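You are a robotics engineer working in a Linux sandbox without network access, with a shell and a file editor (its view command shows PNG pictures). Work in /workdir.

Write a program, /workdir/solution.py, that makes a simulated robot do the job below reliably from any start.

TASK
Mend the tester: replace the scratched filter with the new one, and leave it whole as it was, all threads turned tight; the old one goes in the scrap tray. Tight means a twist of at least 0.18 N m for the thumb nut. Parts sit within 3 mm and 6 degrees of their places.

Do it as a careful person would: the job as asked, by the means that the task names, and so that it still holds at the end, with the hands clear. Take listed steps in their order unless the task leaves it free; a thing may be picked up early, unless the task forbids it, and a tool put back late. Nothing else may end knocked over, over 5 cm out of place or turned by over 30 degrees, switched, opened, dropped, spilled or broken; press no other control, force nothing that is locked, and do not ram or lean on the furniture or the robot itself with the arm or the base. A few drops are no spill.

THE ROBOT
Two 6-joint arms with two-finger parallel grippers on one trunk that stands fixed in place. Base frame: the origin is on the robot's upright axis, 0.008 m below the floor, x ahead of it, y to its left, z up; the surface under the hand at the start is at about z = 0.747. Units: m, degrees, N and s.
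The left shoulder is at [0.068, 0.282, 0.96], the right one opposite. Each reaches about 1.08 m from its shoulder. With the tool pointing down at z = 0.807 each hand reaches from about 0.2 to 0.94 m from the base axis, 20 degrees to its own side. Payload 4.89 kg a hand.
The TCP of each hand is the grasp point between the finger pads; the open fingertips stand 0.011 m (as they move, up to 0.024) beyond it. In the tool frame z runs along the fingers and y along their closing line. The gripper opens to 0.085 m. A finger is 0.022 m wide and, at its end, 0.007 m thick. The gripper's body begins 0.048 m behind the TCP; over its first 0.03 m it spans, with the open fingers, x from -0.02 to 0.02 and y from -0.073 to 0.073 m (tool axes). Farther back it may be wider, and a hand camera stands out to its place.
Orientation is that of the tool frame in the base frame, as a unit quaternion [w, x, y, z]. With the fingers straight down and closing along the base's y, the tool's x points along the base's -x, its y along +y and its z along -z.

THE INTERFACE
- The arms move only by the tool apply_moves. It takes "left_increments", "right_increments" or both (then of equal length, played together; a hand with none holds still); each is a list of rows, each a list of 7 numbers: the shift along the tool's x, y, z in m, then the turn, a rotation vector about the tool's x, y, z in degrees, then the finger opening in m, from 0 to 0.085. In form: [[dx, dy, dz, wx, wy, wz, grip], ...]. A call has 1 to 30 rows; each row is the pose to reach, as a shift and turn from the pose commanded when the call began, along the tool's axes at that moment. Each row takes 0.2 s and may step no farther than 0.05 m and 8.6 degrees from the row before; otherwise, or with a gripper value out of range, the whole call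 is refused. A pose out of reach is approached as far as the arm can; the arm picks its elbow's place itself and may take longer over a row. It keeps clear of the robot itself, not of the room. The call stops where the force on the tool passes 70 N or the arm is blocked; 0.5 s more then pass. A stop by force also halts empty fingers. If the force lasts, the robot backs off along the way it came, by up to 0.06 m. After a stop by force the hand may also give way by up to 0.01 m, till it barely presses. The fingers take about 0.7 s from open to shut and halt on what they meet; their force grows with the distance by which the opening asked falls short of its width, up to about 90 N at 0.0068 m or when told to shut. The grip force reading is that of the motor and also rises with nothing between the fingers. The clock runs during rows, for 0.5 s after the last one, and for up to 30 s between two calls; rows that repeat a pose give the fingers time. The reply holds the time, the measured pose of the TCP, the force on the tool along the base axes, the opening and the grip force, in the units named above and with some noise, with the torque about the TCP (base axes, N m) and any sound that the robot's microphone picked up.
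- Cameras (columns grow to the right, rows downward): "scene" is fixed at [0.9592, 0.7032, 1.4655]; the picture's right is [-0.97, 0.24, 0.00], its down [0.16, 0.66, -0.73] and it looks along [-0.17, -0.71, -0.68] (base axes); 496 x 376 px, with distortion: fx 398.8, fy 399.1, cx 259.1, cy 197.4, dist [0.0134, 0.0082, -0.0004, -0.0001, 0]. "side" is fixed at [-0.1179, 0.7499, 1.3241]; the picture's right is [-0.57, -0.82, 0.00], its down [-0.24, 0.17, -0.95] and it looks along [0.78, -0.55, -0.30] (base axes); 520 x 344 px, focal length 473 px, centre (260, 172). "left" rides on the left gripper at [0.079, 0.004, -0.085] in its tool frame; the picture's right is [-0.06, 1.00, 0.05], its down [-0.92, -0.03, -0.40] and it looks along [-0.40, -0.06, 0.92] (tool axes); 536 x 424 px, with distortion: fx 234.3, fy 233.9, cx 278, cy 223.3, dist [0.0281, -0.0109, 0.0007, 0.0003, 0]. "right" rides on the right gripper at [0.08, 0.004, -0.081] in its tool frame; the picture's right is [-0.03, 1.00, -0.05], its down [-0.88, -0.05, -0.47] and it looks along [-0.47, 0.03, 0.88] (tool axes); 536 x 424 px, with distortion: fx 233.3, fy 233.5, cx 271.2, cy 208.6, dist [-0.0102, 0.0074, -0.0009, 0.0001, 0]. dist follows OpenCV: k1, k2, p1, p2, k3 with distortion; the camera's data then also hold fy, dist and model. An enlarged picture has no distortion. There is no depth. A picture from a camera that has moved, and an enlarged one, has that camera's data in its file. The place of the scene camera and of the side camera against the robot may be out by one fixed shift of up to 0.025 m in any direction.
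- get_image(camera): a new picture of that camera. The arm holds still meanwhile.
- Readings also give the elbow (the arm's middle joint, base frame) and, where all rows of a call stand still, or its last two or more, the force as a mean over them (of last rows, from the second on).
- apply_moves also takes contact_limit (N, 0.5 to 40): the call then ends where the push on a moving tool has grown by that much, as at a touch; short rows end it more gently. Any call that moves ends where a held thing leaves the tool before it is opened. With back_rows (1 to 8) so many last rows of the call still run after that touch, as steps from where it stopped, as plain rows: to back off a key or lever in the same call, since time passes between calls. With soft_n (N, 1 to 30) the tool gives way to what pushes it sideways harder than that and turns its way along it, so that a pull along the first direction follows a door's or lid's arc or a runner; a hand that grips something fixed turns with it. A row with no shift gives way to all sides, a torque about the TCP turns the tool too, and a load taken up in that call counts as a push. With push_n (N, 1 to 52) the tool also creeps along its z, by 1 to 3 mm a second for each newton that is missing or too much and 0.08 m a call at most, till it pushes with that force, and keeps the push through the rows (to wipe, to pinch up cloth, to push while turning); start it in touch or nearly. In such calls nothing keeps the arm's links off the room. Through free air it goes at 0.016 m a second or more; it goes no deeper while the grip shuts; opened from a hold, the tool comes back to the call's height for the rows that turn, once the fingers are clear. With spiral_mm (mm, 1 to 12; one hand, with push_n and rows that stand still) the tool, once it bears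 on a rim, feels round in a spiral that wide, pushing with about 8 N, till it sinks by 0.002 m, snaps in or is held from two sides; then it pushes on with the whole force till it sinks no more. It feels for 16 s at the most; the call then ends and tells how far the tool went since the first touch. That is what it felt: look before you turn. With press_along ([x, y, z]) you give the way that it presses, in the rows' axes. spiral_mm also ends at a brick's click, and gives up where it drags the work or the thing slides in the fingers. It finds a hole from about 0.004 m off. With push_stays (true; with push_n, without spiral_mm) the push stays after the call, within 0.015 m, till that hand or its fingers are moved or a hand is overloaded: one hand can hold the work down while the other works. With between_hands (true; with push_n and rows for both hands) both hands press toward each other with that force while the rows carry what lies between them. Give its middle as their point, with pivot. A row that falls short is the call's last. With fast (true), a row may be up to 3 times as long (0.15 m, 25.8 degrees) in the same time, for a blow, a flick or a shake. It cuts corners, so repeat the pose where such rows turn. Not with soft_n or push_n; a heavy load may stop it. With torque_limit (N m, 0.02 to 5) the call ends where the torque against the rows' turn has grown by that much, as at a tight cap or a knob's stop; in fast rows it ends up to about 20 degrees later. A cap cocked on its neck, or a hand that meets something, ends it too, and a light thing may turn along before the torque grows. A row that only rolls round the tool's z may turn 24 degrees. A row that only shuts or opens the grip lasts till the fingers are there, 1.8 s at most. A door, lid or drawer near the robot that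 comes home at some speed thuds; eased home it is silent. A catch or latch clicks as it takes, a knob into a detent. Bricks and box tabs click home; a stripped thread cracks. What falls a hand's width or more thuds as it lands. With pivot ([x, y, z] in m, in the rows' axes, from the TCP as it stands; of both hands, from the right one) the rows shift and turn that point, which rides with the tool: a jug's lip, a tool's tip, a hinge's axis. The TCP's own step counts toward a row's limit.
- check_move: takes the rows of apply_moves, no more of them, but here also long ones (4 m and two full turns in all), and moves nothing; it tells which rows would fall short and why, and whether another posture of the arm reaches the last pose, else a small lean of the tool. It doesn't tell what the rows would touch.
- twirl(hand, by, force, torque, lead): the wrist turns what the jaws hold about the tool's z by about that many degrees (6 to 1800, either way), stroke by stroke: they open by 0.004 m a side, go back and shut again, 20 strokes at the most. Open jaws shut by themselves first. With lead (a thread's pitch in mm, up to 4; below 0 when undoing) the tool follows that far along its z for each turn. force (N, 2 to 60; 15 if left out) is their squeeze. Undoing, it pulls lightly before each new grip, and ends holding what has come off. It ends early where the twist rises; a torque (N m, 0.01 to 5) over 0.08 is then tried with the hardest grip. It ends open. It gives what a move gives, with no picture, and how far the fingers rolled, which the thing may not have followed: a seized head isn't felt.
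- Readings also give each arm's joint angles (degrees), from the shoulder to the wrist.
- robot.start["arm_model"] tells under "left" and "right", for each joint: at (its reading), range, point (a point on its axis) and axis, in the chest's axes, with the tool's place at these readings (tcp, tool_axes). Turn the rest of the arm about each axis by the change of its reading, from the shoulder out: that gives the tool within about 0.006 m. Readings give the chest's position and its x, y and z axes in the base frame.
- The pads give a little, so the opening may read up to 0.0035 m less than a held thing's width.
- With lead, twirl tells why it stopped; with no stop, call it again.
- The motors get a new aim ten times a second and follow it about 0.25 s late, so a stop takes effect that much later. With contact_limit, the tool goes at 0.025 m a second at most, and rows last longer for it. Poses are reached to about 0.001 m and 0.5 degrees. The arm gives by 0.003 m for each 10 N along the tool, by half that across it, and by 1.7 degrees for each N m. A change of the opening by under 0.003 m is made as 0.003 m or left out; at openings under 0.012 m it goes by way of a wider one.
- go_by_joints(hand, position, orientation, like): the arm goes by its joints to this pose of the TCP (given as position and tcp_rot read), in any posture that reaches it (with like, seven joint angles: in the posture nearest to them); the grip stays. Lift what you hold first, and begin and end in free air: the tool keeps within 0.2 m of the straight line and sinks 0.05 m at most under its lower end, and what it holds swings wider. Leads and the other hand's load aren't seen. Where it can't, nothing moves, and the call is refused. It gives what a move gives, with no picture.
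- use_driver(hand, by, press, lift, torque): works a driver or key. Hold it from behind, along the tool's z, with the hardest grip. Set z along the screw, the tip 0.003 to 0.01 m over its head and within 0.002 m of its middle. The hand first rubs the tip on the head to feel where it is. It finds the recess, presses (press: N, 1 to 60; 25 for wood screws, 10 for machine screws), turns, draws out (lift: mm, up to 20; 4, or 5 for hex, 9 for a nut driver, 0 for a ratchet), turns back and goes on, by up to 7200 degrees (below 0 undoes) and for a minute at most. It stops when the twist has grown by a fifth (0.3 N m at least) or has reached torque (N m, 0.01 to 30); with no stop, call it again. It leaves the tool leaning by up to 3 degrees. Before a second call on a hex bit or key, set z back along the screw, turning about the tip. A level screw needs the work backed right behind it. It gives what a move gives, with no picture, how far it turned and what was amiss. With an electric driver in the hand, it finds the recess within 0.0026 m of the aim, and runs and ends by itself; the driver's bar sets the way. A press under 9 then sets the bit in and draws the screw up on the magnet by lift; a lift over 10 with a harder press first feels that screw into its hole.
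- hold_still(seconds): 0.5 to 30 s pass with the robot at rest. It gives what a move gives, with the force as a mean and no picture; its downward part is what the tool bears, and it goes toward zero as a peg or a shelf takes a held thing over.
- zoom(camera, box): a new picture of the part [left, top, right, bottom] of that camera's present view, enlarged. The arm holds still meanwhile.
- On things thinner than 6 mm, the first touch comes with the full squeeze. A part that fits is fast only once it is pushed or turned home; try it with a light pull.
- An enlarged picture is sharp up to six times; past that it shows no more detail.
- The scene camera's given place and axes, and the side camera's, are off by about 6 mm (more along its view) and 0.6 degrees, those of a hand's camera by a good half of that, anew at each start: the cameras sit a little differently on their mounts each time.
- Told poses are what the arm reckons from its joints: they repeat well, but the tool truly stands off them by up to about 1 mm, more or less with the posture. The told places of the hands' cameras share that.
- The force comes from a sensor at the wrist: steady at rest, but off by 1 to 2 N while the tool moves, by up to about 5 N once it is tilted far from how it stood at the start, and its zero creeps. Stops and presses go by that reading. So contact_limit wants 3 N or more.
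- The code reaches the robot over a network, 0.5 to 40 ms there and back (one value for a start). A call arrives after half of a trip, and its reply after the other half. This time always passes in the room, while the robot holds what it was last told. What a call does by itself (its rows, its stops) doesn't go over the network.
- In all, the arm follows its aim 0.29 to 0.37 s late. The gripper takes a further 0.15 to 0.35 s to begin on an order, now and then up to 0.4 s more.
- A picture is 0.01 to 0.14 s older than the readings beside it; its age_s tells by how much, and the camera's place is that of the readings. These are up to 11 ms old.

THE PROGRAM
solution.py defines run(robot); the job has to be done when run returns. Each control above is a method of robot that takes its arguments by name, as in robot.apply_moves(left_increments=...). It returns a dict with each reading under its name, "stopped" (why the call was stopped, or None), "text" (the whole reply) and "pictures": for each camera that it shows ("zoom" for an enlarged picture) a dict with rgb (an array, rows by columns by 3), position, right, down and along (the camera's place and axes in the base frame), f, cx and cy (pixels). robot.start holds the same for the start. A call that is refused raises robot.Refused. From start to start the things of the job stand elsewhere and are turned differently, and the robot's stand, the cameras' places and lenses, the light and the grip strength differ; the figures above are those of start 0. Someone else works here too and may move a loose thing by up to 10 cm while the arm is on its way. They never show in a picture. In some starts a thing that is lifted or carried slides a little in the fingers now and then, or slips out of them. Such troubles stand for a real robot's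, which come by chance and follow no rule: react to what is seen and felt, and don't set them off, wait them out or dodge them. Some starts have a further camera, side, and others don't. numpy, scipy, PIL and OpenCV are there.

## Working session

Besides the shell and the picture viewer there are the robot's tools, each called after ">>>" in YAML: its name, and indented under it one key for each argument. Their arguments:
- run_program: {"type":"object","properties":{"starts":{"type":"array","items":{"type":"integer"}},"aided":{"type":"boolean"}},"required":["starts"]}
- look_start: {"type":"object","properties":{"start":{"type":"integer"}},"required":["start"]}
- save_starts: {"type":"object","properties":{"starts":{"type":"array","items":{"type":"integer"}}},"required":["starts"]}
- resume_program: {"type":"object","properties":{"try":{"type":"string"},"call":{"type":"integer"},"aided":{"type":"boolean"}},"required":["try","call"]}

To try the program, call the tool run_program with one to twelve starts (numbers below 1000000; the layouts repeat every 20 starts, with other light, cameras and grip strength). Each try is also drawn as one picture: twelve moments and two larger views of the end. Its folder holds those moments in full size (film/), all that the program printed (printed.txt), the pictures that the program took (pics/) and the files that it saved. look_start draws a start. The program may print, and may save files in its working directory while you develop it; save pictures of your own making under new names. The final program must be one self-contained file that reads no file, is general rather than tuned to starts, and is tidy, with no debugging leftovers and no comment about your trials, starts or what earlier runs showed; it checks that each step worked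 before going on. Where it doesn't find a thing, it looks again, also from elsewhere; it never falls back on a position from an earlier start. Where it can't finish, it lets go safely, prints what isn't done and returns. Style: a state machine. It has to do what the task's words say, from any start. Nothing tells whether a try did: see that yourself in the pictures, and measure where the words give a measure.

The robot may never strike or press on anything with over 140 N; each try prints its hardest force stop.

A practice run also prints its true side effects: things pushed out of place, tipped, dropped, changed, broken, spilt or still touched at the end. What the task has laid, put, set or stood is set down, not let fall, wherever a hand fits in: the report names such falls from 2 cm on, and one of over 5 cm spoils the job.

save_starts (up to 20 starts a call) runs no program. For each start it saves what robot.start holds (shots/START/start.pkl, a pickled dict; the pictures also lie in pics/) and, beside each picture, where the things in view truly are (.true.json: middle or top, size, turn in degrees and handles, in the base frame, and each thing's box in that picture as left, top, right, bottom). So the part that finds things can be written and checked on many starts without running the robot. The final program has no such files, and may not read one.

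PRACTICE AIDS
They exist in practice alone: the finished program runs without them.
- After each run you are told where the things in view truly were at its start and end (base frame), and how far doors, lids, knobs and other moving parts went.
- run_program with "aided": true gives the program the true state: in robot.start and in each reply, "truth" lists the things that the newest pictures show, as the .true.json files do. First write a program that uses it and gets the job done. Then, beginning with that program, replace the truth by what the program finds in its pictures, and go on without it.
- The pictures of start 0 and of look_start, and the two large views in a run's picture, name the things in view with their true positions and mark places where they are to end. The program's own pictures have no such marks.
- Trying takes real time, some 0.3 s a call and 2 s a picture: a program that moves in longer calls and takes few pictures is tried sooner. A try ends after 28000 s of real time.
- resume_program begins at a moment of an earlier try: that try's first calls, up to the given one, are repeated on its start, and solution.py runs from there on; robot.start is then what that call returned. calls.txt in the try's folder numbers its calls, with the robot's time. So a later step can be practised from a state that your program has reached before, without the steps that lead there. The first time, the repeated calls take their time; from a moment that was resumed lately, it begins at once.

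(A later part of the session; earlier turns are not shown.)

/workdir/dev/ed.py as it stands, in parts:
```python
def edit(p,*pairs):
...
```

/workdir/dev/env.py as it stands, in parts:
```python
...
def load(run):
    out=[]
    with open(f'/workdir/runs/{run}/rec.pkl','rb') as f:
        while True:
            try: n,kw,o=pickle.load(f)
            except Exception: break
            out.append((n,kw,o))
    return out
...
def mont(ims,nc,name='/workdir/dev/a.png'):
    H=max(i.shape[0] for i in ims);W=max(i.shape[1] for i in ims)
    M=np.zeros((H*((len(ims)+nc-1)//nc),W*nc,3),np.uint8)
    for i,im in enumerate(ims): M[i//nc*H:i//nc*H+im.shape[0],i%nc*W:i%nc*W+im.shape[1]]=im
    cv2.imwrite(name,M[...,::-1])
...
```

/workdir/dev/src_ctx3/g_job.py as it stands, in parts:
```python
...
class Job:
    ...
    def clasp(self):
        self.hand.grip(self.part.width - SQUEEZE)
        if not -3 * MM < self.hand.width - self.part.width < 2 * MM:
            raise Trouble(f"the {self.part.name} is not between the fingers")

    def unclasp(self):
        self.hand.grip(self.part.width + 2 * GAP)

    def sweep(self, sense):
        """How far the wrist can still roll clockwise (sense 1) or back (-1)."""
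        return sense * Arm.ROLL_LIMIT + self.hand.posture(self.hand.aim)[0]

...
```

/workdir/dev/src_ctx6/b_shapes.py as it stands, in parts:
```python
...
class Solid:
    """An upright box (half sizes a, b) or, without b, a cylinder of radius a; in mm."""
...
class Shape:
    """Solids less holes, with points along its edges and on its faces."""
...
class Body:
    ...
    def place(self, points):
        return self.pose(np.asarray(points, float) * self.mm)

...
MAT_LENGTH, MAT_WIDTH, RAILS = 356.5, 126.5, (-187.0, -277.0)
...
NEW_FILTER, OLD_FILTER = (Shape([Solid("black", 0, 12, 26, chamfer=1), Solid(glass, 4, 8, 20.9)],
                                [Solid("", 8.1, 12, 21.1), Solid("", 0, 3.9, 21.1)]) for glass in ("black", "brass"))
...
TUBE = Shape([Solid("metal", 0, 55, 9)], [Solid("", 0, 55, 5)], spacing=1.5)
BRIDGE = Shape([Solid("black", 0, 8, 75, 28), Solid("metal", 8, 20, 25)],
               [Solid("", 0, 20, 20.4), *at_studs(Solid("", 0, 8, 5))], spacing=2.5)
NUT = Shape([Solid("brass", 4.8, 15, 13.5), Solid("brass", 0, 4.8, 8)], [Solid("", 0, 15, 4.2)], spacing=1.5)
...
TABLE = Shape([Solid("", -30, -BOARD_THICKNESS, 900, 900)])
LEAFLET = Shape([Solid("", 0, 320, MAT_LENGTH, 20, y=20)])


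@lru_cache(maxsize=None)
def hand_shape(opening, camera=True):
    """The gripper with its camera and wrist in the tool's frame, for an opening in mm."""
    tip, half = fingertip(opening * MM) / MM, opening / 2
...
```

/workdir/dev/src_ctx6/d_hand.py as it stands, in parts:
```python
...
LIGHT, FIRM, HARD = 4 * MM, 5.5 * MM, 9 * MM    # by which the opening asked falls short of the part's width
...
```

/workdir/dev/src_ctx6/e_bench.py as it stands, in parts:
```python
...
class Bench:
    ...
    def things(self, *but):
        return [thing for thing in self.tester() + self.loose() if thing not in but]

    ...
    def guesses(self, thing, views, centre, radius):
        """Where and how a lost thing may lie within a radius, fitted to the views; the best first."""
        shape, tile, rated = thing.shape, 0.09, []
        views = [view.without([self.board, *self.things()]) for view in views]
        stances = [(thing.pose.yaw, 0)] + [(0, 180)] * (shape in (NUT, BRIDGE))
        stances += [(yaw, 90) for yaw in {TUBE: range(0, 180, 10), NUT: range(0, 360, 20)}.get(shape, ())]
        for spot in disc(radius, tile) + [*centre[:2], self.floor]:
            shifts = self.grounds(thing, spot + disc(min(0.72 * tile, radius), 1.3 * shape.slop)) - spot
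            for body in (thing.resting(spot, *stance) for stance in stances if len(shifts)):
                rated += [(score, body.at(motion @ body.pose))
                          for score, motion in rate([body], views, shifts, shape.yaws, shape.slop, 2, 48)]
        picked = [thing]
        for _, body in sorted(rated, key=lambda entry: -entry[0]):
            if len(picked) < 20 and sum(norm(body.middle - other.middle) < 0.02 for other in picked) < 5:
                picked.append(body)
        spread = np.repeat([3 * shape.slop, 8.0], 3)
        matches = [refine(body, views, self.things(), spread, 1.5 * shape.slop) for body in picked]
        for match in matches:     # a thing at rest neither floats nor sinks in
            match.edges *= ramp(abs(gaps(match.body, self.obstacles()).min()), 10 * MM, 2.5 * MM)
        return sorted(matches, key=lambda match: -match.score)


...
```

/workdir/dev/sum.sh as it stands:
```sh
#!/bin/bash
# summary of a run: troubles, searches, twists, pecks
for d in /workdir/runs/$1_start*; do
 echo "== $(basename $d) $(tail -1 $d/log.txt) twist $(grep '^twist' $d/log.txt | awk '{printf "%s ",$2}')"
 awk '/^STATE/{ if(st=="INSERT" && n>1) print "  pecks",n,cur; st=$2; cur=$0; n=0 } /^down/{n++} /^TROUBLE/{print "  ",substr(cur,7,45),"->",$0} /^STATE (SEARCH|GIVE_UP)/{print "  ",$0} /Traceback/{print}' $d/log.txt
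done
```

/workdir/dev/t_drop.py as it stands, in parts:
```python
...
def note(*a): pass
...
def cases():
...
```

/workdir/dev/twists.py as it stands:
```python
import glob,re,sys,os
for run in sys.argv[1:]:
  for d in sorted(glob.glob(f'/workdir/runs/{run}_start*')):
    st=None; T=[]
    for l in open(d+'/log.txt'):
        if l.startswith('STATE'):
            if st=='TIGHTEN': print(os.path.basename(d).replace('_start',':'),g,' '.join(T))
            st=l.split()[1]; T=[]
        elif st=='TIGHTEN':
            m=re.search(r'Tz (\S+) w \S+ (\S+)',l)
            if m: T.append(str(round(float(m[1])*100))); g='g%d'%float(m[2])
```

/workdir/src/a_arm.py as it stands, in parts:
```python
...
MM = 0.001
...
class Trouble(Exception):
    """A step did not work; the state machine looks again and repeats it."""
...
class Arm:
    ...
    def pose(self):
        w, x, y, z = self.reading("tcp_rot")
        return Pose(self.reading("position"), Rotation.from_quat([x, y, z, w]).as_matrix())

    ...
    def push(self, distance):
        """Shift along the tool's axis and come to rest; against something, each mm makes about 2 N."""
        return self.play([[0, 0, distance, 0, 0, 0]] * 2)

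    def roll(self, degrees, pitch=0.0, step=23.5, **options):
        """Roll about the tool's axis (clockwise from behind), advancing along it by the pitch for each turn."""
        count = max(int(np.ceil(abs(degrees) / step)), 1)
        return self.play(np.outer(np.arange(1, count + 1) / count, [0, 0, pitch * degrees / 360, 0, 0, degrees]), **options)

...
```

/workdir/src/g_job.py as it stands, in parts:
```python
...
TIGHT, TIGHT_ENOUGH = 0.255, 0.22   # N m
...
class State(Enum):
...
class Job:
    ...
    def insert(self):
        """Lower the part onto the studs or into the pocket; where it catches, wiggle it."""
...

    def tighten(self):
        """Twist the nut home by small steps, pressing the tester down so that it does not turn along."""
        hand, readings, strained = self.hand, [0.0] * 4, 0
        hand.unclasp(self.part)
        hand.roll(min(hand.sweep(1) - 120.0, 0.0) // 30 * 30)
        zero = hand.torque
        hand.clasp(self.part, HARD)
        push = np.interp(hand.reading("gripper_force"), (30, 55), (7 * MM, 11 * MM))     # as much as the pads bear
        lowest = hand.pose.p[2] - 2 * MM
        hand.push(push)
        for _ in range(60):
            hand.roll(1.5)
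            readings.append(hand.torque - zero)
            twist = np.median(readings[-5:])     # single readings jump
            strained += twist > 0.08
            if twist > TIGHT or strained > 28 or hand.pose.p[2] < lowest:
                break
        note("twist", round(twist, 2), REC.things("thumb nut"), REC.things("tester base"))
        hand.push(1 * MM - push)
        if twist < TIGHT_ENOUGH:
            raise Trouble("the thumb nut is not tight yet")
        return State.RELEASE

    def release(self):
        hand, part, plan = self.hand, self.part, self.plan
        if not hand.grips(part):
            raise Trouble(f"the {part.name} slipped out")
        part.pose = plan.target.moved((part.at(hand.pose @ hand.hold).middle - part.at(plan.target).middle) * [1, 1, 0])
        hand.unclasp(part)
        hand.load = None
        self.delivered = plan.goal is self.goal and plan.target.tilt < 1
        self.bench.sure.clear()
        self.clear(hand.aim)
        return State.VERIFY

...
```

```bash
cd /workdir; bash dev/sum.sh 025 | cut -c1-200; python dev/twists.py 025 | cut -c1-200
```

```text
== 025_start110 real time 2346 cpu 311 twist 0.31 
   CARRY thumb nut @502 -> TROUBLE stopped on the way: stopped in row 6 (left hand): the held thing left the tool; the commanded pose is now the measured one
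   STATE SEARCH thumb nut @505
   CARRY thumb nut @530 -> TROUBLE stopped on the way: stopped in row 6 (left hand): the held thing left the tool; the commanded pose is now the measured one
   STATE SEARCH thumb nut @533
   SEARCH thumb nut @533 -> TROUBLE the thumb nut was not found
   STATE SEARCH thumb nut @679
   SEARCH thumb nut @679 -> TROUBLE the thumb nut was not found
   STATE GIVE_UP thumb nut @814
== 025_start111 real time 2007 cpu 27 twist 0.27 0.3 
  pecks 2 STATE INSERT stage plate @320 err [ 0.5 -0.4 -0.5] tilt 0
== 025_start112 real time 1787 cpu 30 twist 0.28 0.28 
  pecks 2 STATE INSERT stage plate @320 err [-0.3  0.5 -0.1] tilt 0
== 025_start113 real time 1812 cpu 44 twist 0.3 0.28 
   CARRY stage plate @230 -> TROUBLE stopped on the way: stopped in row 6 (left hand): the held thing left the tool; the commanded pose is now the measured one
   STATE SEARCH stage plate @236
   CARRY thumb nut @442 -> TROUBLE stopped on the way: stopped in row 9 (left hand): the held thing left the tool; the commanded pose is now the measured one
   STATE SEARCH thumb nut @446
== 025_start114 real time 1782 cpu 38 twist 0.26 0.32 
   CARRY thumb nut @409 -> TROUBLE stopped on the way: stopped in row 6 (left hand): the held thing left the tool; the commanded pose is now the measured one
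   STATE SEARCH thumb nut @412
== 025_start115 real time 1883 cpu 28 twist 0.28 0.26 
== 025_start116 real time 1848 cpu 58 twist 0.28 0.29 
   CARRY thumb nut @67 -> TROUBLE stopped on the way: stopped in row 11 (left hand): the held thing left the tool; the commanded pose is now the measured one
   STATE SEARCH thumb nut @71
   STATE SEARCH stage plate @362
== 025_start117 real time 1743 cpu 30 twist 0.01 0.29 0.25 
  pecks 2 STATE INSERT stage plate @328 err [-0.9  2.2 -0.7] tilt 0
   TIGHTEN thumb nut @467 -> TROUBLE the thumb nut is not tight yet
== 025_start118 real time 1753 cpu 28 twist 0.26 0.29 
== 025_start119 real time 1849 cpu 33 twist 0.29 0.06 0.29 
   PRY scratched filter @253 -> TROUBLE the scratched filter does not come out
   TIGHTEN thumb nut @604 -> TROUBLE the thumb nut is not tight yet
025:110 g56 0 3 -1 1 11 11 14 14 18 18 22 26 28 28 28 30 30 21 21 28 35 34 37 16
025:111 g81 0 0 0 4 9 11 12 13 15 17 18 22 25 27 31 28 21
025:111 g81 1 1 11 13 20 22 21 25 31 32 35 28
025:112 g52 1 1 1 0 9 11 14 13 16 18 21 21 22 26 30 32 29 20
025:112 g52 0 0 -5 4 16 17 20 21 24 25 30 28 32 23
025:113 g92 0 -1 3 1 9 9 10 15 16 21 20 24 20 22 24 29 33 37 31
025:113 g92 0 0 -5 5 15 14 18 19 21 21 28 28 33 17
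025:114 g64 -1 -2 -3 -3 13 14 17 16 20 25 24 22 27 2
025:114 g83 -2 -2 4 -4 9 14 3 7 20 16 20 21 30 33 32 13
025:115 g41 -1 -1 -2 -7 -2 -1 2 5 5 7 16 16 27 39 42 22
025:115 g41 -2 -2 -5 -8 7 13 12 13 14 18 18 21 24 22 26 29 20
025:116 g57 -3 -2 -2 -7 9 13 18 21 23 26 27 29 12
025:116 g64 -1 -2 4 5 23 27 29 35 24
025:117 g46 0 0 -1 -1 11 12 12 5 -6 1 2 4 1 -3
025:117 g50 0 0 0 0 15 16 18 19 21 25 25 29 30 31 25
025:117 g48 -1 -1 -1 -2 11 15 16 12 12 18 21 23 25 24 30 19
025:118 g70 1 1 2 3 11 14 14 16 19 22 25 27 30 31 20
025:118 g56 0 0 10 11 15 16 17 22 25 14 29 18 34 36 15
025:119 g62 1 1 -1 -1 13 12 13 16 15 21 21 20 19 23 30 31 36 20
025:119 g60 2 0 -2 1 16 20 21 21 9 -2 6 4 4
025:119 g64 2 2 7 2 26 31 33 34 25
```

View /workdir/runs/025_start110/film.png

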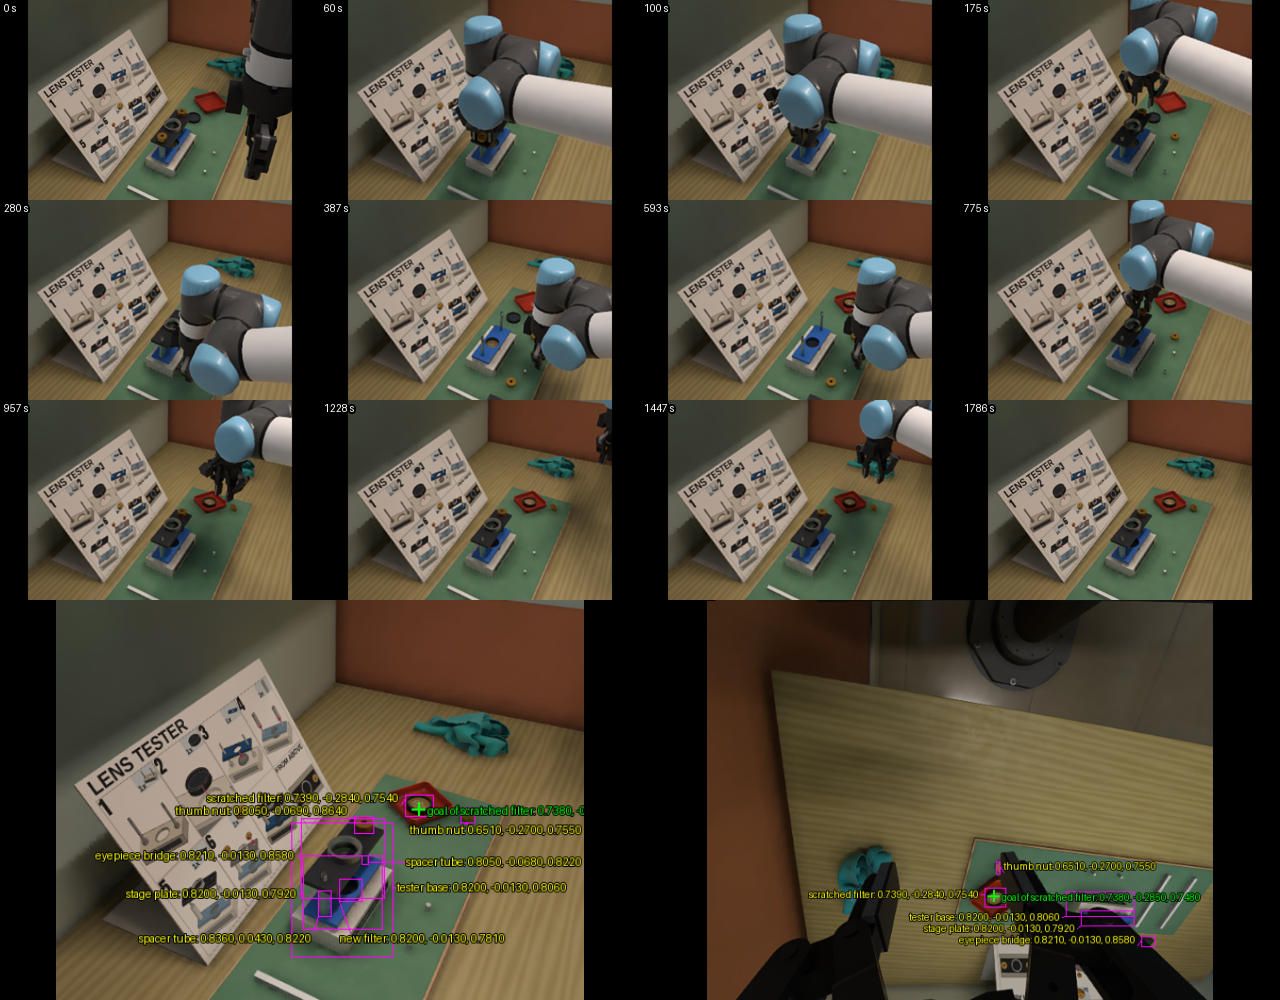

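```bash
cd /workdir && awk '/^STATE CARRY thumb nut @502/{p=1} p' runs/025_start110/log.txt | grep -v "^track" | grep "^STATE\|^guess\|^seat\|^plan\|stopped\|#50[2-4] \|#53[0-3] " | cut -c1-230 | head -60
```

```text
STATE CARRY thumb nut @502
   #503 t=854.8 l n=6 [0.1 -0.2 -119.8|0 -0 0|22.2] 700.5 -109.5 917.1 F 0.2 0.2 -0.9 Tz -0.02 w 22.4 0.0 j 17 stopped:row 6 ( the held thing left the tool; the commanded p heard:thud
TROUBLE stopped on the way: stopped in row 6 (left hand): the held thing left the tool; the commanded pose is now the measured one
STATE RECOVER thumb nut @503 err [-0.6 -0.2 -0.6] tilt 0
   #504 t=856.1 l n=3 [0.0 0.0 0.0|0 0 0|22.2] 700.5 -109.6 917.2 F 0.51 0.33 -0.69 Tz -0.01 w 22.4 0.1 j 17
STATE CHOOSE thumb nut @505 err [-104.4  -40.6   32.6] tilt 0
STATE SEARCH thumb nut @505
guess [ 0.7   -0.109  0.75 ] 0.74 [ 0.7  -0.11  0.75] 1 0.79 0.99 1.0 [([0.701, -0.109, 0.751], 131.0, 0), ([0.805, -0.069, 0.864], 159.0, 0)]
STATE CHOOSE thumb nut @521 err [-0.6 -0.6 -0.8] tilt 0
STATE APPROACH thumb nut @521
plan left SEAT [ 0.      0.     27.8992] (8.632630283583296, array([0., 0., 0.])) (-73.30708929146331, array([0., 0., 0.])) [0.8353 0.0428 0.8555]
STATE GRASP thumb nut @524 err [-0.6 -0.7 -0.8] tilt 0
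STATE LIFT thumb nut @529
   #530 t=912.2 l n=8 [0.0 -0.0 -30.0|-0 -0 -0|22.2] cont=6.0 700.3 -109.6 801.1 F 0.5 -0.2 -0.1 Tz -0.02 w 26.0 23.4 j 8
STATE CARRY thumb nut @530
   #531 t=914.1 l n=6 [0.2 -0.0 -120.3|0 0 0|22.2] 700.4 -109.5 921.7 F 0.5 -0.1 0.1 Tz -0.02 w 22.0 0.4 j 8 stopped:row 6 ( the held thing left the tool; the commanded p heard:thud
TROUBLE stopped on the way: stopped in row 6 (left hand): the held thing left the tool; the commanded pose is now the measured one
STATE RECOVER thumb nut @531 err [-104.6  -40.7 -113.8] tilt 0
   #532 t=915.4 l n=3 [0.0 0.0 0.0|0 0 0|22.2] 700.5 -109.5 921.5 F 0.5 -0.06 -0.15 Tz -0.02 w 22.0 0.1 j 8
   #533 t=916.7 l n=1 [0.0 0.0 0.0|0 0 0|34.2] 700.5 -109.5 921.5 F 0.51 -0.1 -0.17 Tz -0.02 w 34.0 0.0 j 8
STATE CHOOSE thumb nut @533 err [-104.5  -40.5   36.9] tilt 0
STATE SEARCH thumb nut @533
guess [ 0.65  -0.271  0.752] 0.45 [ 0.649 -0.271  0.757] 164 0.29 0.95 1.0 [([0.651, -0.27, 0.755], 151.0, 42), ([0.805, -0.069, 0.864], 159.0, 0)]
guess [0.673 0.088 0.748] 0.4 [0.67  0.091 0.743] 87 0.26 0.53 1.0 [([0.651, -0.27, 0.755], 151.0, 42), ([0.805, -0.069, 0.864], 159.0, 0)]
guess [ 0.735 -0.279  0.753] 0.33 [ 0.726 -0.277  0.769] 16 0.25 0.66 1.0 [([0.651, -0.27, 0.755], 151.0, 42), ([0.805, -0.069, 0.864], 159.0, 0)]
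guess [ 0.651 -0.273  0.748] 0.39 [ 0.652 -0.268  0.754] 85 0.23 0.91 1.0 [([0.651, -0.27, 0.755], 151.0, 42), ([0.805, -0.069, 0.864], 159.0, 0)]
guess [ 0.738 -0.275  0.772] 0.29 [ 0.741 -0.277  0.754] 174 0.24 0.74 0.84 [([0.651, -0.27, 0.755], 151.0, 42), ([0.805, -0.069, 0.864], 159.0, 0)]
guess [0.813 0.399 0.749] 0.26 [0.831 0.401 0.743] 82 0.25 0.97 1.0 [([0.651, -0.27, 0.755], 151.0, 42), ([0.805, -0.069, 0.864], 159.0, 0)]
guess [ 0.651 -0.273  0.753] 0.43 [ 0.65  -0.273  0.754] 60 0.33 0.94 1.0 [([0.651, -0.27, 0.755], 151.0, 42), ([0.805, -0.069, 0.864], 159.0, 0)]
guess [0.644 0.265 0.746] 0.36 [0.641 0.269 0.75 ] 108 0.13 0.58 1.0 [([0.651, -0.27, 0.755], 151.0, 42), ([0.805, -0.069, 0.864], 159.0, 0)]
guess [0.632 0.211 0.744] 0.29 [0.646 0.205 0.753] 98 0.07 0.6 1.0 [([0.651, -0.27, 0.755], 151.0, 42), ([0.805, -0.069, 0.864], 159.0, 0)]
guess [0.439 0.34  0.748] 0.28 [0.431 0.356 0.74 ] 94 0.16 0.31 1.0 [([0.651, -0.27, 0.755], 151.0, 42), ([0.805, -0.069, 0.864], 159.0, 0)]
guess [0.41  0.166 0.746] 0.25 [0.395 0.169 0.742] 86 0.18 0.31 1.0 [([0.651, -0.27, 0.755], 151.0, 42), ([0.805, -0.069, 0.864], 159.0, 0)]
STATE RECOVER thumb nut @677 err [-104.5  -40.5   36.9] tilt 0
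STATE CHOOSE thumb nut @679 err [-104.5  -40.5   36.9] tilt 0
STATE SEARCH thumb nut @679
guess [ 0.65  -0.272  0.752] 0.46 [ 0.649 -0.271  0.757] 165 0.29 0.94 1.0 [([0.651, -0.27, 0.755], 151.0, 42), ([0.805, -0.069, 0.864], 159.0, 0)]
guess [ 0.736 -0.28   0.752] 0.39 [ 0.726 -0.28   0.768] 7 0.22 0.67 1.0 [([0.651, -0.27, 0.755], 151.0, 42), ([0.805, -0.069, 0.864], 159.0, 0)]
guess [0.665 0.053 0.747] 0.29 [0.666 0.075 0.743] 86 0.24 0.56 1.0 [([0.651, -0.27, 0.755], 151.0, 42), ([0.805, -0.069, 0.864], 159.0, 0)]
guess [ 0.65  -0.271  0.752] 0.47 [ 0.648 -0.27   0.757] 162 0.3 0.95 1.0 [([0.651, -0.27, 0.755], 151.0, 42), ([0.805, -0.069, 0.864], 159.0, 0)]
guess [0.864 0.394 0.746] 0.34 [0.848 0.401 0.744] 81 0.24 0.96 1.0 [([0.651, -0.27, 0.755], 151.0, 42), ([0.805, -0.069, 0.864], 159.0, 0)]
guess [0.697 0.182 0.751] 0.25 [0.697 0.201 0.744] 92 0.34 0.51 1.0 [([0.651, -0.27, 0.755], 151.0, 42), ([0.805, -0.069, 0.864], 159.0, 0)]
guess [ 0.651 -0.273  0.753] 0.41 [ 0.65  -0.273  0.754] 62 0.35 0.95 1.0 [([0.651, -0.27, 0.755], 151.0, 42), ([0.805, -0.069, 0.864], 159.0, 0)]
guess [ 0.561 -0.267  0.748] 0.25 [ 0.584 -0.269  0.744] 102 0.34 0.61 1.0 [([0.651, -0.27, 0.755], 151.0, 42), ([0.805, -0.069, 0.864], 159.0, 0)]
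guess [0.641 0.253 0.746] 0.35 [0.635 0.256 0.753] 88 0.08 0.59 1.0 [([0.651, -0.27, 0.755], 151.0, 42), ([0.805, -0.069, 0.864], 159.0, 0)]
guess [0.627 0.196 0.745] 0.35 [0.643 0.2   0.75 ] 92 0.14 0.59 1.0 [([0.651, -0.27, 0.755], 151.0, 42), ([0.805, -0.069, 0.864], 159.0, 0)]
STATE GIVE_UP thumb nut @814
STATE WITHDRAW thumb nut @816
```

```bash
cd /workdir && cat dev/exp5.py; cat dev/t_drop.py; cat dev/t_search.py | head -40; grep -c "held thing left" runs/0*/log.txt | grep -v ":0" | tr '\n' ' '
```

```text
# fault injection for testing the recovery: the fingers open for a moment somewhere on the way
_rng=np.random.default_rng(); _seen=set(); _travel=Job.travel
def _drop_travel(self,goal):
    hand=self.hand; key=len(self.steps)
    if not hand.load or key in _seen: return _travel(self,goal)
    _seen.add(key)
    if _rng.random()>(0.6 if hand.load.shape in (NUT,TUBE) else 0.25): return _travel(self,goal)
    path=[]; a=hand.aim
    for c in self.planner.route(hand,goal): path+=hand.line(a,c,0.025); a=c
    k=int(_rng.integers(3,max(4,min(len(path)-1,24))))
    path=(path+[path[-1]]*4)[:k+3]; rows=[]
    for i,p in enumerate(path):
        s=hand.aim.inverse()@p; rows.append([*map(float,np.r_[s.p,turn_vector(s.R)]),float(hand.opening if i<k else hand.load.width+3*MM)])
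    r=hand.link.call('apply_moves',**{hand.side+'_increments':rows}); hand.aim=hand.pose if r['stopped'] else path[-1]
    hand.grip(hand.opening); note('DROPPED',hand.load.name,(hand.pose@hand.hold).p)
    raise Trouble('DROP')
Job.travel=_drop_travel
exec(open('/workdir/dev/env.py').read())
def note(*a): pass
STARTS={}
def hands_of(run,side):
    if run not in STARTS:
        s=pickle.load(open(f'/workdir/runs/{run}/rec.pkl','rb'))[2]; s['pictures']={c:pic(s,c) for c in('left','right')}; STARTS[run]=s
    class R: start=STARTS[run]
    l=Link(R); return sorted([Hand(l,s) for s in('left','right')],key=lambda h:h.side!=side)
def solve(P,hands,p,g):
    out=[]
    for _ in range(5):
        try: pl=P.plan(hands,p,g)
        except Trouble as t: pl=None
        if not pl: return out+['FAIL']
        if pl.hand is not hands[0]: hands.reverse()
        tip=pl.hold.inverse()([0,0,fingertip(p.width)])/p.mm
        out.append(f'{pl.goal.name}:{pl.hand.side[0]} lean{norm(pl.hand.posture(pl.pick)[1]):.0f}>{norm(pl.hand.posture(pl.place)[1]):.0f} tip{tip[0]:.0f},{tip[2]:.0f}')
        p.pose=pl.target; p.mounted=pl.goal is Goal.SEAT
        if pl.goal is g and (p.pose.tilt<30): break
    return out
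def cases():
    for c in pickle.load(open('/workdir/dev/cases.pkl','rb')):
        if not c['ok']: continue
        b=Bench(Body('board',BOARD,Pose(*c['board']),c['bs'])); b.set_tester(Pose(*c['base']),c['scale']); b.tray.pose=Pose(*c['tray']); b.new.pose=Pose(*c['new']); b.lost=[]
        P=Planner(b); hands=hands_of(c['run'],c['side']); steps=[*((p,Goal.BENCH) for p in b.stack),(b.old,Goal.TRAY),(b.new,Goal.SEAT)]
        name=f"{c['run']}:{c['n']}"
        if sys.argv[1:] and name not in sys.argv: continue
        for p,g in steps[:c['k']]: solve(P,hands,p,g)
        p,g=steps[c['k']]; p.pose=Pose(*c['pose']); p.mounted=False
        for q in b.loose():
            if q is not p and gaps(p,[q]).min()<-2*MM: b.lost.append(q)
        yield name,P,hands,p,g
    for run in('018_start16','018_start17','018_start24','018_start30'):
        if sys.argv[1:] and run not in sys.argv: continue
        r=Run(run); r.S=[s for s in r.S if s[1]=='APPROACH'][-1:]; j=r.job(r.S[0][0]); f=Bench(j.bench.board)
        for p,q in zip(j.bench.parts,f.parts): p.tips=q.tips
        yield run,Planner(j.bench),j.hands,j.part,j.goal
if __name__=='__main__':
  for name,P,hands,p,g in cases():
    t0=time.time(); b=P.bench; info=(name,p.name.split()[1],round(p.pose.tilt),b.base.local(p.middle).round()); o=solve(P,hands,p,g)
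    if len(o)>1 or o==['FAIL'] or 'lean0>0' not in o[0]: print(*info,*o,f'{time.time()-t0:.0f}s',sep=' | ',flush=True)
exec(open('/workdir/dev/env.py').read())
import re
def note(*a): pass
def cases(names):
    for name in names:
        r=Run(name)
        for line in open(f'/workdir/runs/{name}/log.txt'):
            m=re.match(r'DROP (.*) from .* to (\[.*?\]) h (\S+) tilt (\d+).* (\d+)$',line)
            if m and int(m[3])>-100:
                n=int(m[5]); j=r.job(n,True); P=r.pics()
                yield r,j,m[1],np.array(eval(m[2])),int(m[4]),[p for p in P if p<=n][-4:],[p for p in P if p>n][:4]
def fmt(m,t): return f'{norm(m.body.middle-t)*1e3:.0f}mm/{m.body.pose.tilt:.0f}/{m.edges:.2f},{m.paint:.1f},{m.seen:.1f}'
if __name__=='__main__':
  found={}
  for r,j,name,t,tilt,W,Z in cases([a for a in sys.argv[1:] if 'start' in a]):
    b=j.bench; part=j.part; t0=time.time()
    for i,p in enumerate(b.parts):
        if (r.name,i) in found and p in b.scrap: b.scrap.remove(p); p.pose=found[r.name,i]
    C=b.guesses(part,[r.view(n,j) for n in Z],t,0.02); found[r.name,b.parts.index(part)]=C[0].body.pose
    if name.split()[1] not in sys.argv: continue
    K=[b.board,*b.things(part)]
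    G=b.guesses(part,[r.view(n,j).without(K) for n in W],part.middle,0.21)
    rank=[i for i,m in enumerate(G) if norm(m.body.middle-t)<0.015]
    t1=time.time(); C=b.guesses(part,[r.view(n,j).without(K) for n in Z],t,0.02)
    print(r.name[9:],W[0],name.split()[1],tilt,f'd{norm((t-part.middle)[:2])*100:.0f}','rank',rank[:1],*[fmt(G[i],t) for i in rank[:1]],'| false',*[fmt(m,t) for i,m in enumerate(G) if i not in rank][:1],'| close',fmt(C[0],t),f'{t1-t0:.0f}+{time.time()-t1:.0f}s',flush=True)
runs/010_start2/log.txt:2 runs/018_start24/log.txt:1 runs/021_start21/log.txt:3 runs/023_start105/log.txt:2 runs/025_start110/log.txt:4 runs/025_start113/log.txt:4 runs/025_start114/log.txt:2 runs/025_start116/log.txt:2 
```

```bash
cd /workdir && python - <<'E'
import sys; sys.path.insert(0,'/workdir/dev')
from ed import edit
edit('src/g_job.py',
(("    def tighten(self):","    def release(self):"),'''    def tighten(self):
        """Twist the nut home by small steps, pressing the tester down so that it does not turn along."""
        hand, readings, strained = self.hand, [0.0] * 7, 0
        hand.unclasp(self.part)
        hand.roll(min(hand.sweep(1) - 120.0, 0.0) // 30 * 30)
        zero, height = hand.torque, hand.pose.p[2]
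        hand.clasp(self.part, HARD)
        hand.push(6 * MM)
        for _ in range(60):
            hand.roll(1.5)
            readings.append(hand.torque - zero)
            twist, earlier = np.median(readings[-5:]), np.median(readings[-8:-3])     # single readings jump
            strained += twist > 0.08
            sunk = height - hand.pose.p[2]     # pads that slip round the nut also slip down it
            if twist > TIGHT or strained > 28 or sunk > 2 * MM:
                break
            if 0.14 < twist <= earlier and sunk < 0.8 * MM and hand.aim.p[2] > height - 11 * MM:
                hand.push(1.5 * MM)
        note("twist", round(twist, 2), round(sunk * 1e3, 1), round((height - hand.aim.p[2]) * 1e3, 1), REC.things("thumb nut"), REC.things("tester base"))
        hand.push(hand.aim.p[2] - hand.pose.p[2])
        if twist < TIGHT_ENOUGH:
            raise Trouble("the thumb nut is not tight yet")
        return State.RELEASE

'''))
edit('src/e_bench.py',
("""        stances = [(thing.pose.yaw, 0)] + [(0, 180)] * (shape in (NUT, BRIDGE))
        stances += [(yaw, 90) for yaw in {TUBE: range(0, 180, 10), NUT: range(0, 360, 20)}.get(shape, ())]
""","""        stances = [(thing.pose.yaw, 0), *TOPPLED.get(shape, ())]
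"""))
edit('src/b_shapes.py',
("""LEAFLET = Shape([Solid("", 0, 320, MAT_LENGTH, 20, y=20)])
""","""LEAFLET = Shape([Solid("", 0, 320, MAT_LENGTH, 20, y=20)])

# The turns and tilts at which a fallen part can come to rest; a nut can also lean on its collar and its rim.
TOPPLED = {NUT: [(0, 180), *product(range(0, 360, 20), (41, 90))], BRIDGE: [(0, 180)],
           **{shape: [(yaw, 90) for yaw in range(0, 180, 10)] for shape in (TUBE, OLD_FILTER, NEW_FILTER)}}
"""))
E
python dev/t_drop.py 2>&1 | cut -c1-200 | grep -c .; python dev/t_drop.py 2>&1 | grep FAIL | cut -c1-200;  python -c "
import pickle;C=pickle.load(open('dev/cases.pkl','rb'));print(len(C),sum(c['ok'] for c in C)); print([(c['run'],c['n'],c['k']) for c in C if not c['ok']])"; python dev/build.py resume=025_start110:533:SEARCH
```

```text
34
015_start0:65 | nut | 90 | [ 65. -53.  13.] | FAIL | 1s
015_start10:160 | bridge | 180 | [-124. -129.    9.] | FAIL | 0s
015_start10:250 | plate | 33 | [-58. -64.  18.] | FAIL | 2s
015_start12:168 | bridge | 180 | [ -9. 173.  -1.] | FAIL | 0s
015_start15:200 | tube | 90 | [  -0. -109.    9.] | FAIL | 3s
018_start24 | tube | 90 | [-44. -72.   9.] | FAIL | 4s
018_start30 | filter | 0 | [289.   6.  10.] | FAIL | 2s
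57 56
[('015_start12', 138, 1)]
resume (533, 'CHOOSE')
1960 lines
```

>>> resume_program:
  try: "025_start110"
  call: 533
  aided: true

```text
start 110: the program ran to its end; ended at 1153 s after 98 calls; force stops 0; side effects: none; picture: runs/026_start110/film.png
truly, at the start (base frame, m): tester base middle [0.82, -0.011, 0.806], turned -105.0 degrees; new filter middle [0.783, -0.187, 0.75], turned -109.0 degrees; stage plate middle [0.82, -0.011, 0.792], turned -105.0 degrees; eyepiece bridge middle [0.82, -0.011, 0.858], turned -105.0 degrees; spacer tube middle [0.835, 0.045, 0.822], turned -105.0 degrees; spacer tube middle [0.805, -0.068, 0.822], turned -105.0 degrees; thumb nut middle [0.835, 0.045, 0.864], turned 131.0 degrees; thumb nut middle [0.805, -0.068, 0.864], turned 127.0 degrees; scratched filter middle [0.82, -0.011, 0.781], turned -105.0 degrees; scrap top [0.736, -0.282, 0.748], turned 127.0 degrees; scrap tray middle [0.736, -0.282, 0.755], turned 127.0 degrees; work board middle [0.781, -0.02, 0.746], turned -103.0 degrees; teal cloth middle [0.656, -0.571, 0.757], its own corners [[0.659, -0.528, 0.738], [0.576, -0.522, 0.752], [0.641, -0.518, 0.787], [0.788, -0.601, 0.734]], 18% lying open
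truly, at the end (base frame, m): tester base middle [0.82, -0.013, 0.806], turned -106.0 degrees; new filter middle [0.82, -0.013, 0.781], turned -80.0 degrees; stage plate middle [0.82, -0.013, 0.792], turned -105.0 degrees; eyepiece bridge middle [0.821, -0.013, 0.858], turned -106.0 degrees; spacer tube middle [0.836, 0.043, 0.822], turned -106.0 degrees; spacer tube middle [0.804, -0.069, 0.822], turned -106.0 degrees; thumb nut middle [0.836, 0.043, 0.864], turned 136.0 degrees; thumb nut middle [0.804, -0.069, 0.864], turned 159.0 degrees; scratched filter middle [0.739, -0.284, 0.754], turned -154.0 degrees; scrap top [0.738, -0.285, 0.748], turned 130.0 degrees
```

```bash
cd /workdir && grep "^STATE\|^guess\|^plan\|^twist\|^hold\|^down\|TROUBLE" runs/026_start110/log.txt | cut -c1-200; python dev/twists.py 026
```

```text
STATE SEARCH thumb nut @533
guess [ 0.651 -0.272  0.752] 0.73 [ 0.65  -0.271  0.753] 41 0.75 0.99 1.0 [([0.651, -0.27, 0.755], 151.0, 42), ([0.805, -0.069, 0.864], 159.0, 0)]
STATE CHOOSE thumb nut @557 err [-0.8 -0.8 -1.6] tilt 42
STATE APPROACH thumb nut @557
plan left SEAT [ 0.      0.     27.8992] (56.65294968404794, array([  4.6688, -40.6385,   0.    ])) (-73.30708929146331, array([0., 0., 0.])) [0.8353 0.0428 0.8555]
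STATE GRASP thumb nut @560 err [ 0.4 -0.9 -1.6] tilt 42
STATE LIFT thumb nut @565
STATE CARRY thumb nut @566
hold thumb nut [-0.3 -0.   0.2] 0.9 0.97
STATE INSERT thumb nut @571 err [-0.1 -0.5 -0.8] tilt 1
down [-0.4431  0.6444  6.3402] -5.282445174200956
STATE START_THREAD thumb nut @574
STATE SCREW thumb nut @594
STATE TIGHTEN thumb nut @609
twist 0.35 0.3 6.2 [([0.836, 0.043, 0.864], 136.0, 0), ([0.805, -0.069, 0.864], 159.0, 0)] [([0.82, -0.013, 0.806], -105.0, 0)]
STATE RELEASE thumb nut @625
STATE VERIFY thumb nut @627
STATE CHOOSE thumb nut @630 err [-0.8 -0.3 -1.2] tilt 0
STATE WITHDRAW None @630
026:110 g59 -1 -1 1 -6 9 12 16 21 19 23 24 19 35 37 34 27
```

```bash
cd /workdir && cat > dev/t_top.py <<'E'
src=open('/workdir/dev/t_drop.py').read().split("if __name__")[0]; exec(src)
def top(b,p,extra=(),k=1400,S=420):
    im=np.full((S,S,3),255,np.uint8); c=p.middle
    for t in [b.board]+b.things()+list(extra):
        for s in t.shape.solids:
            P=t.place(s.hull)-c; uv=np.c_[S/2-P[:,1]*k,S/2-P[:,0]*k].astype(np.int32)
            cv2.polylines(im,[cv2.convexHull(uv)],True,(255,0,0) if t is p else (0,0,255) if t in extra else (0,0,0),1)
    return im
if __name__=='__main__':
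    mont([top(P.bench,p) for name,P,hands,p,g in cases()],3)
E
python dev/t_top.py 015_start0:65 015_start10:160 015_start10:250 015_start12:168 015_start15:200 018_start24
```

```text
(no output)
```

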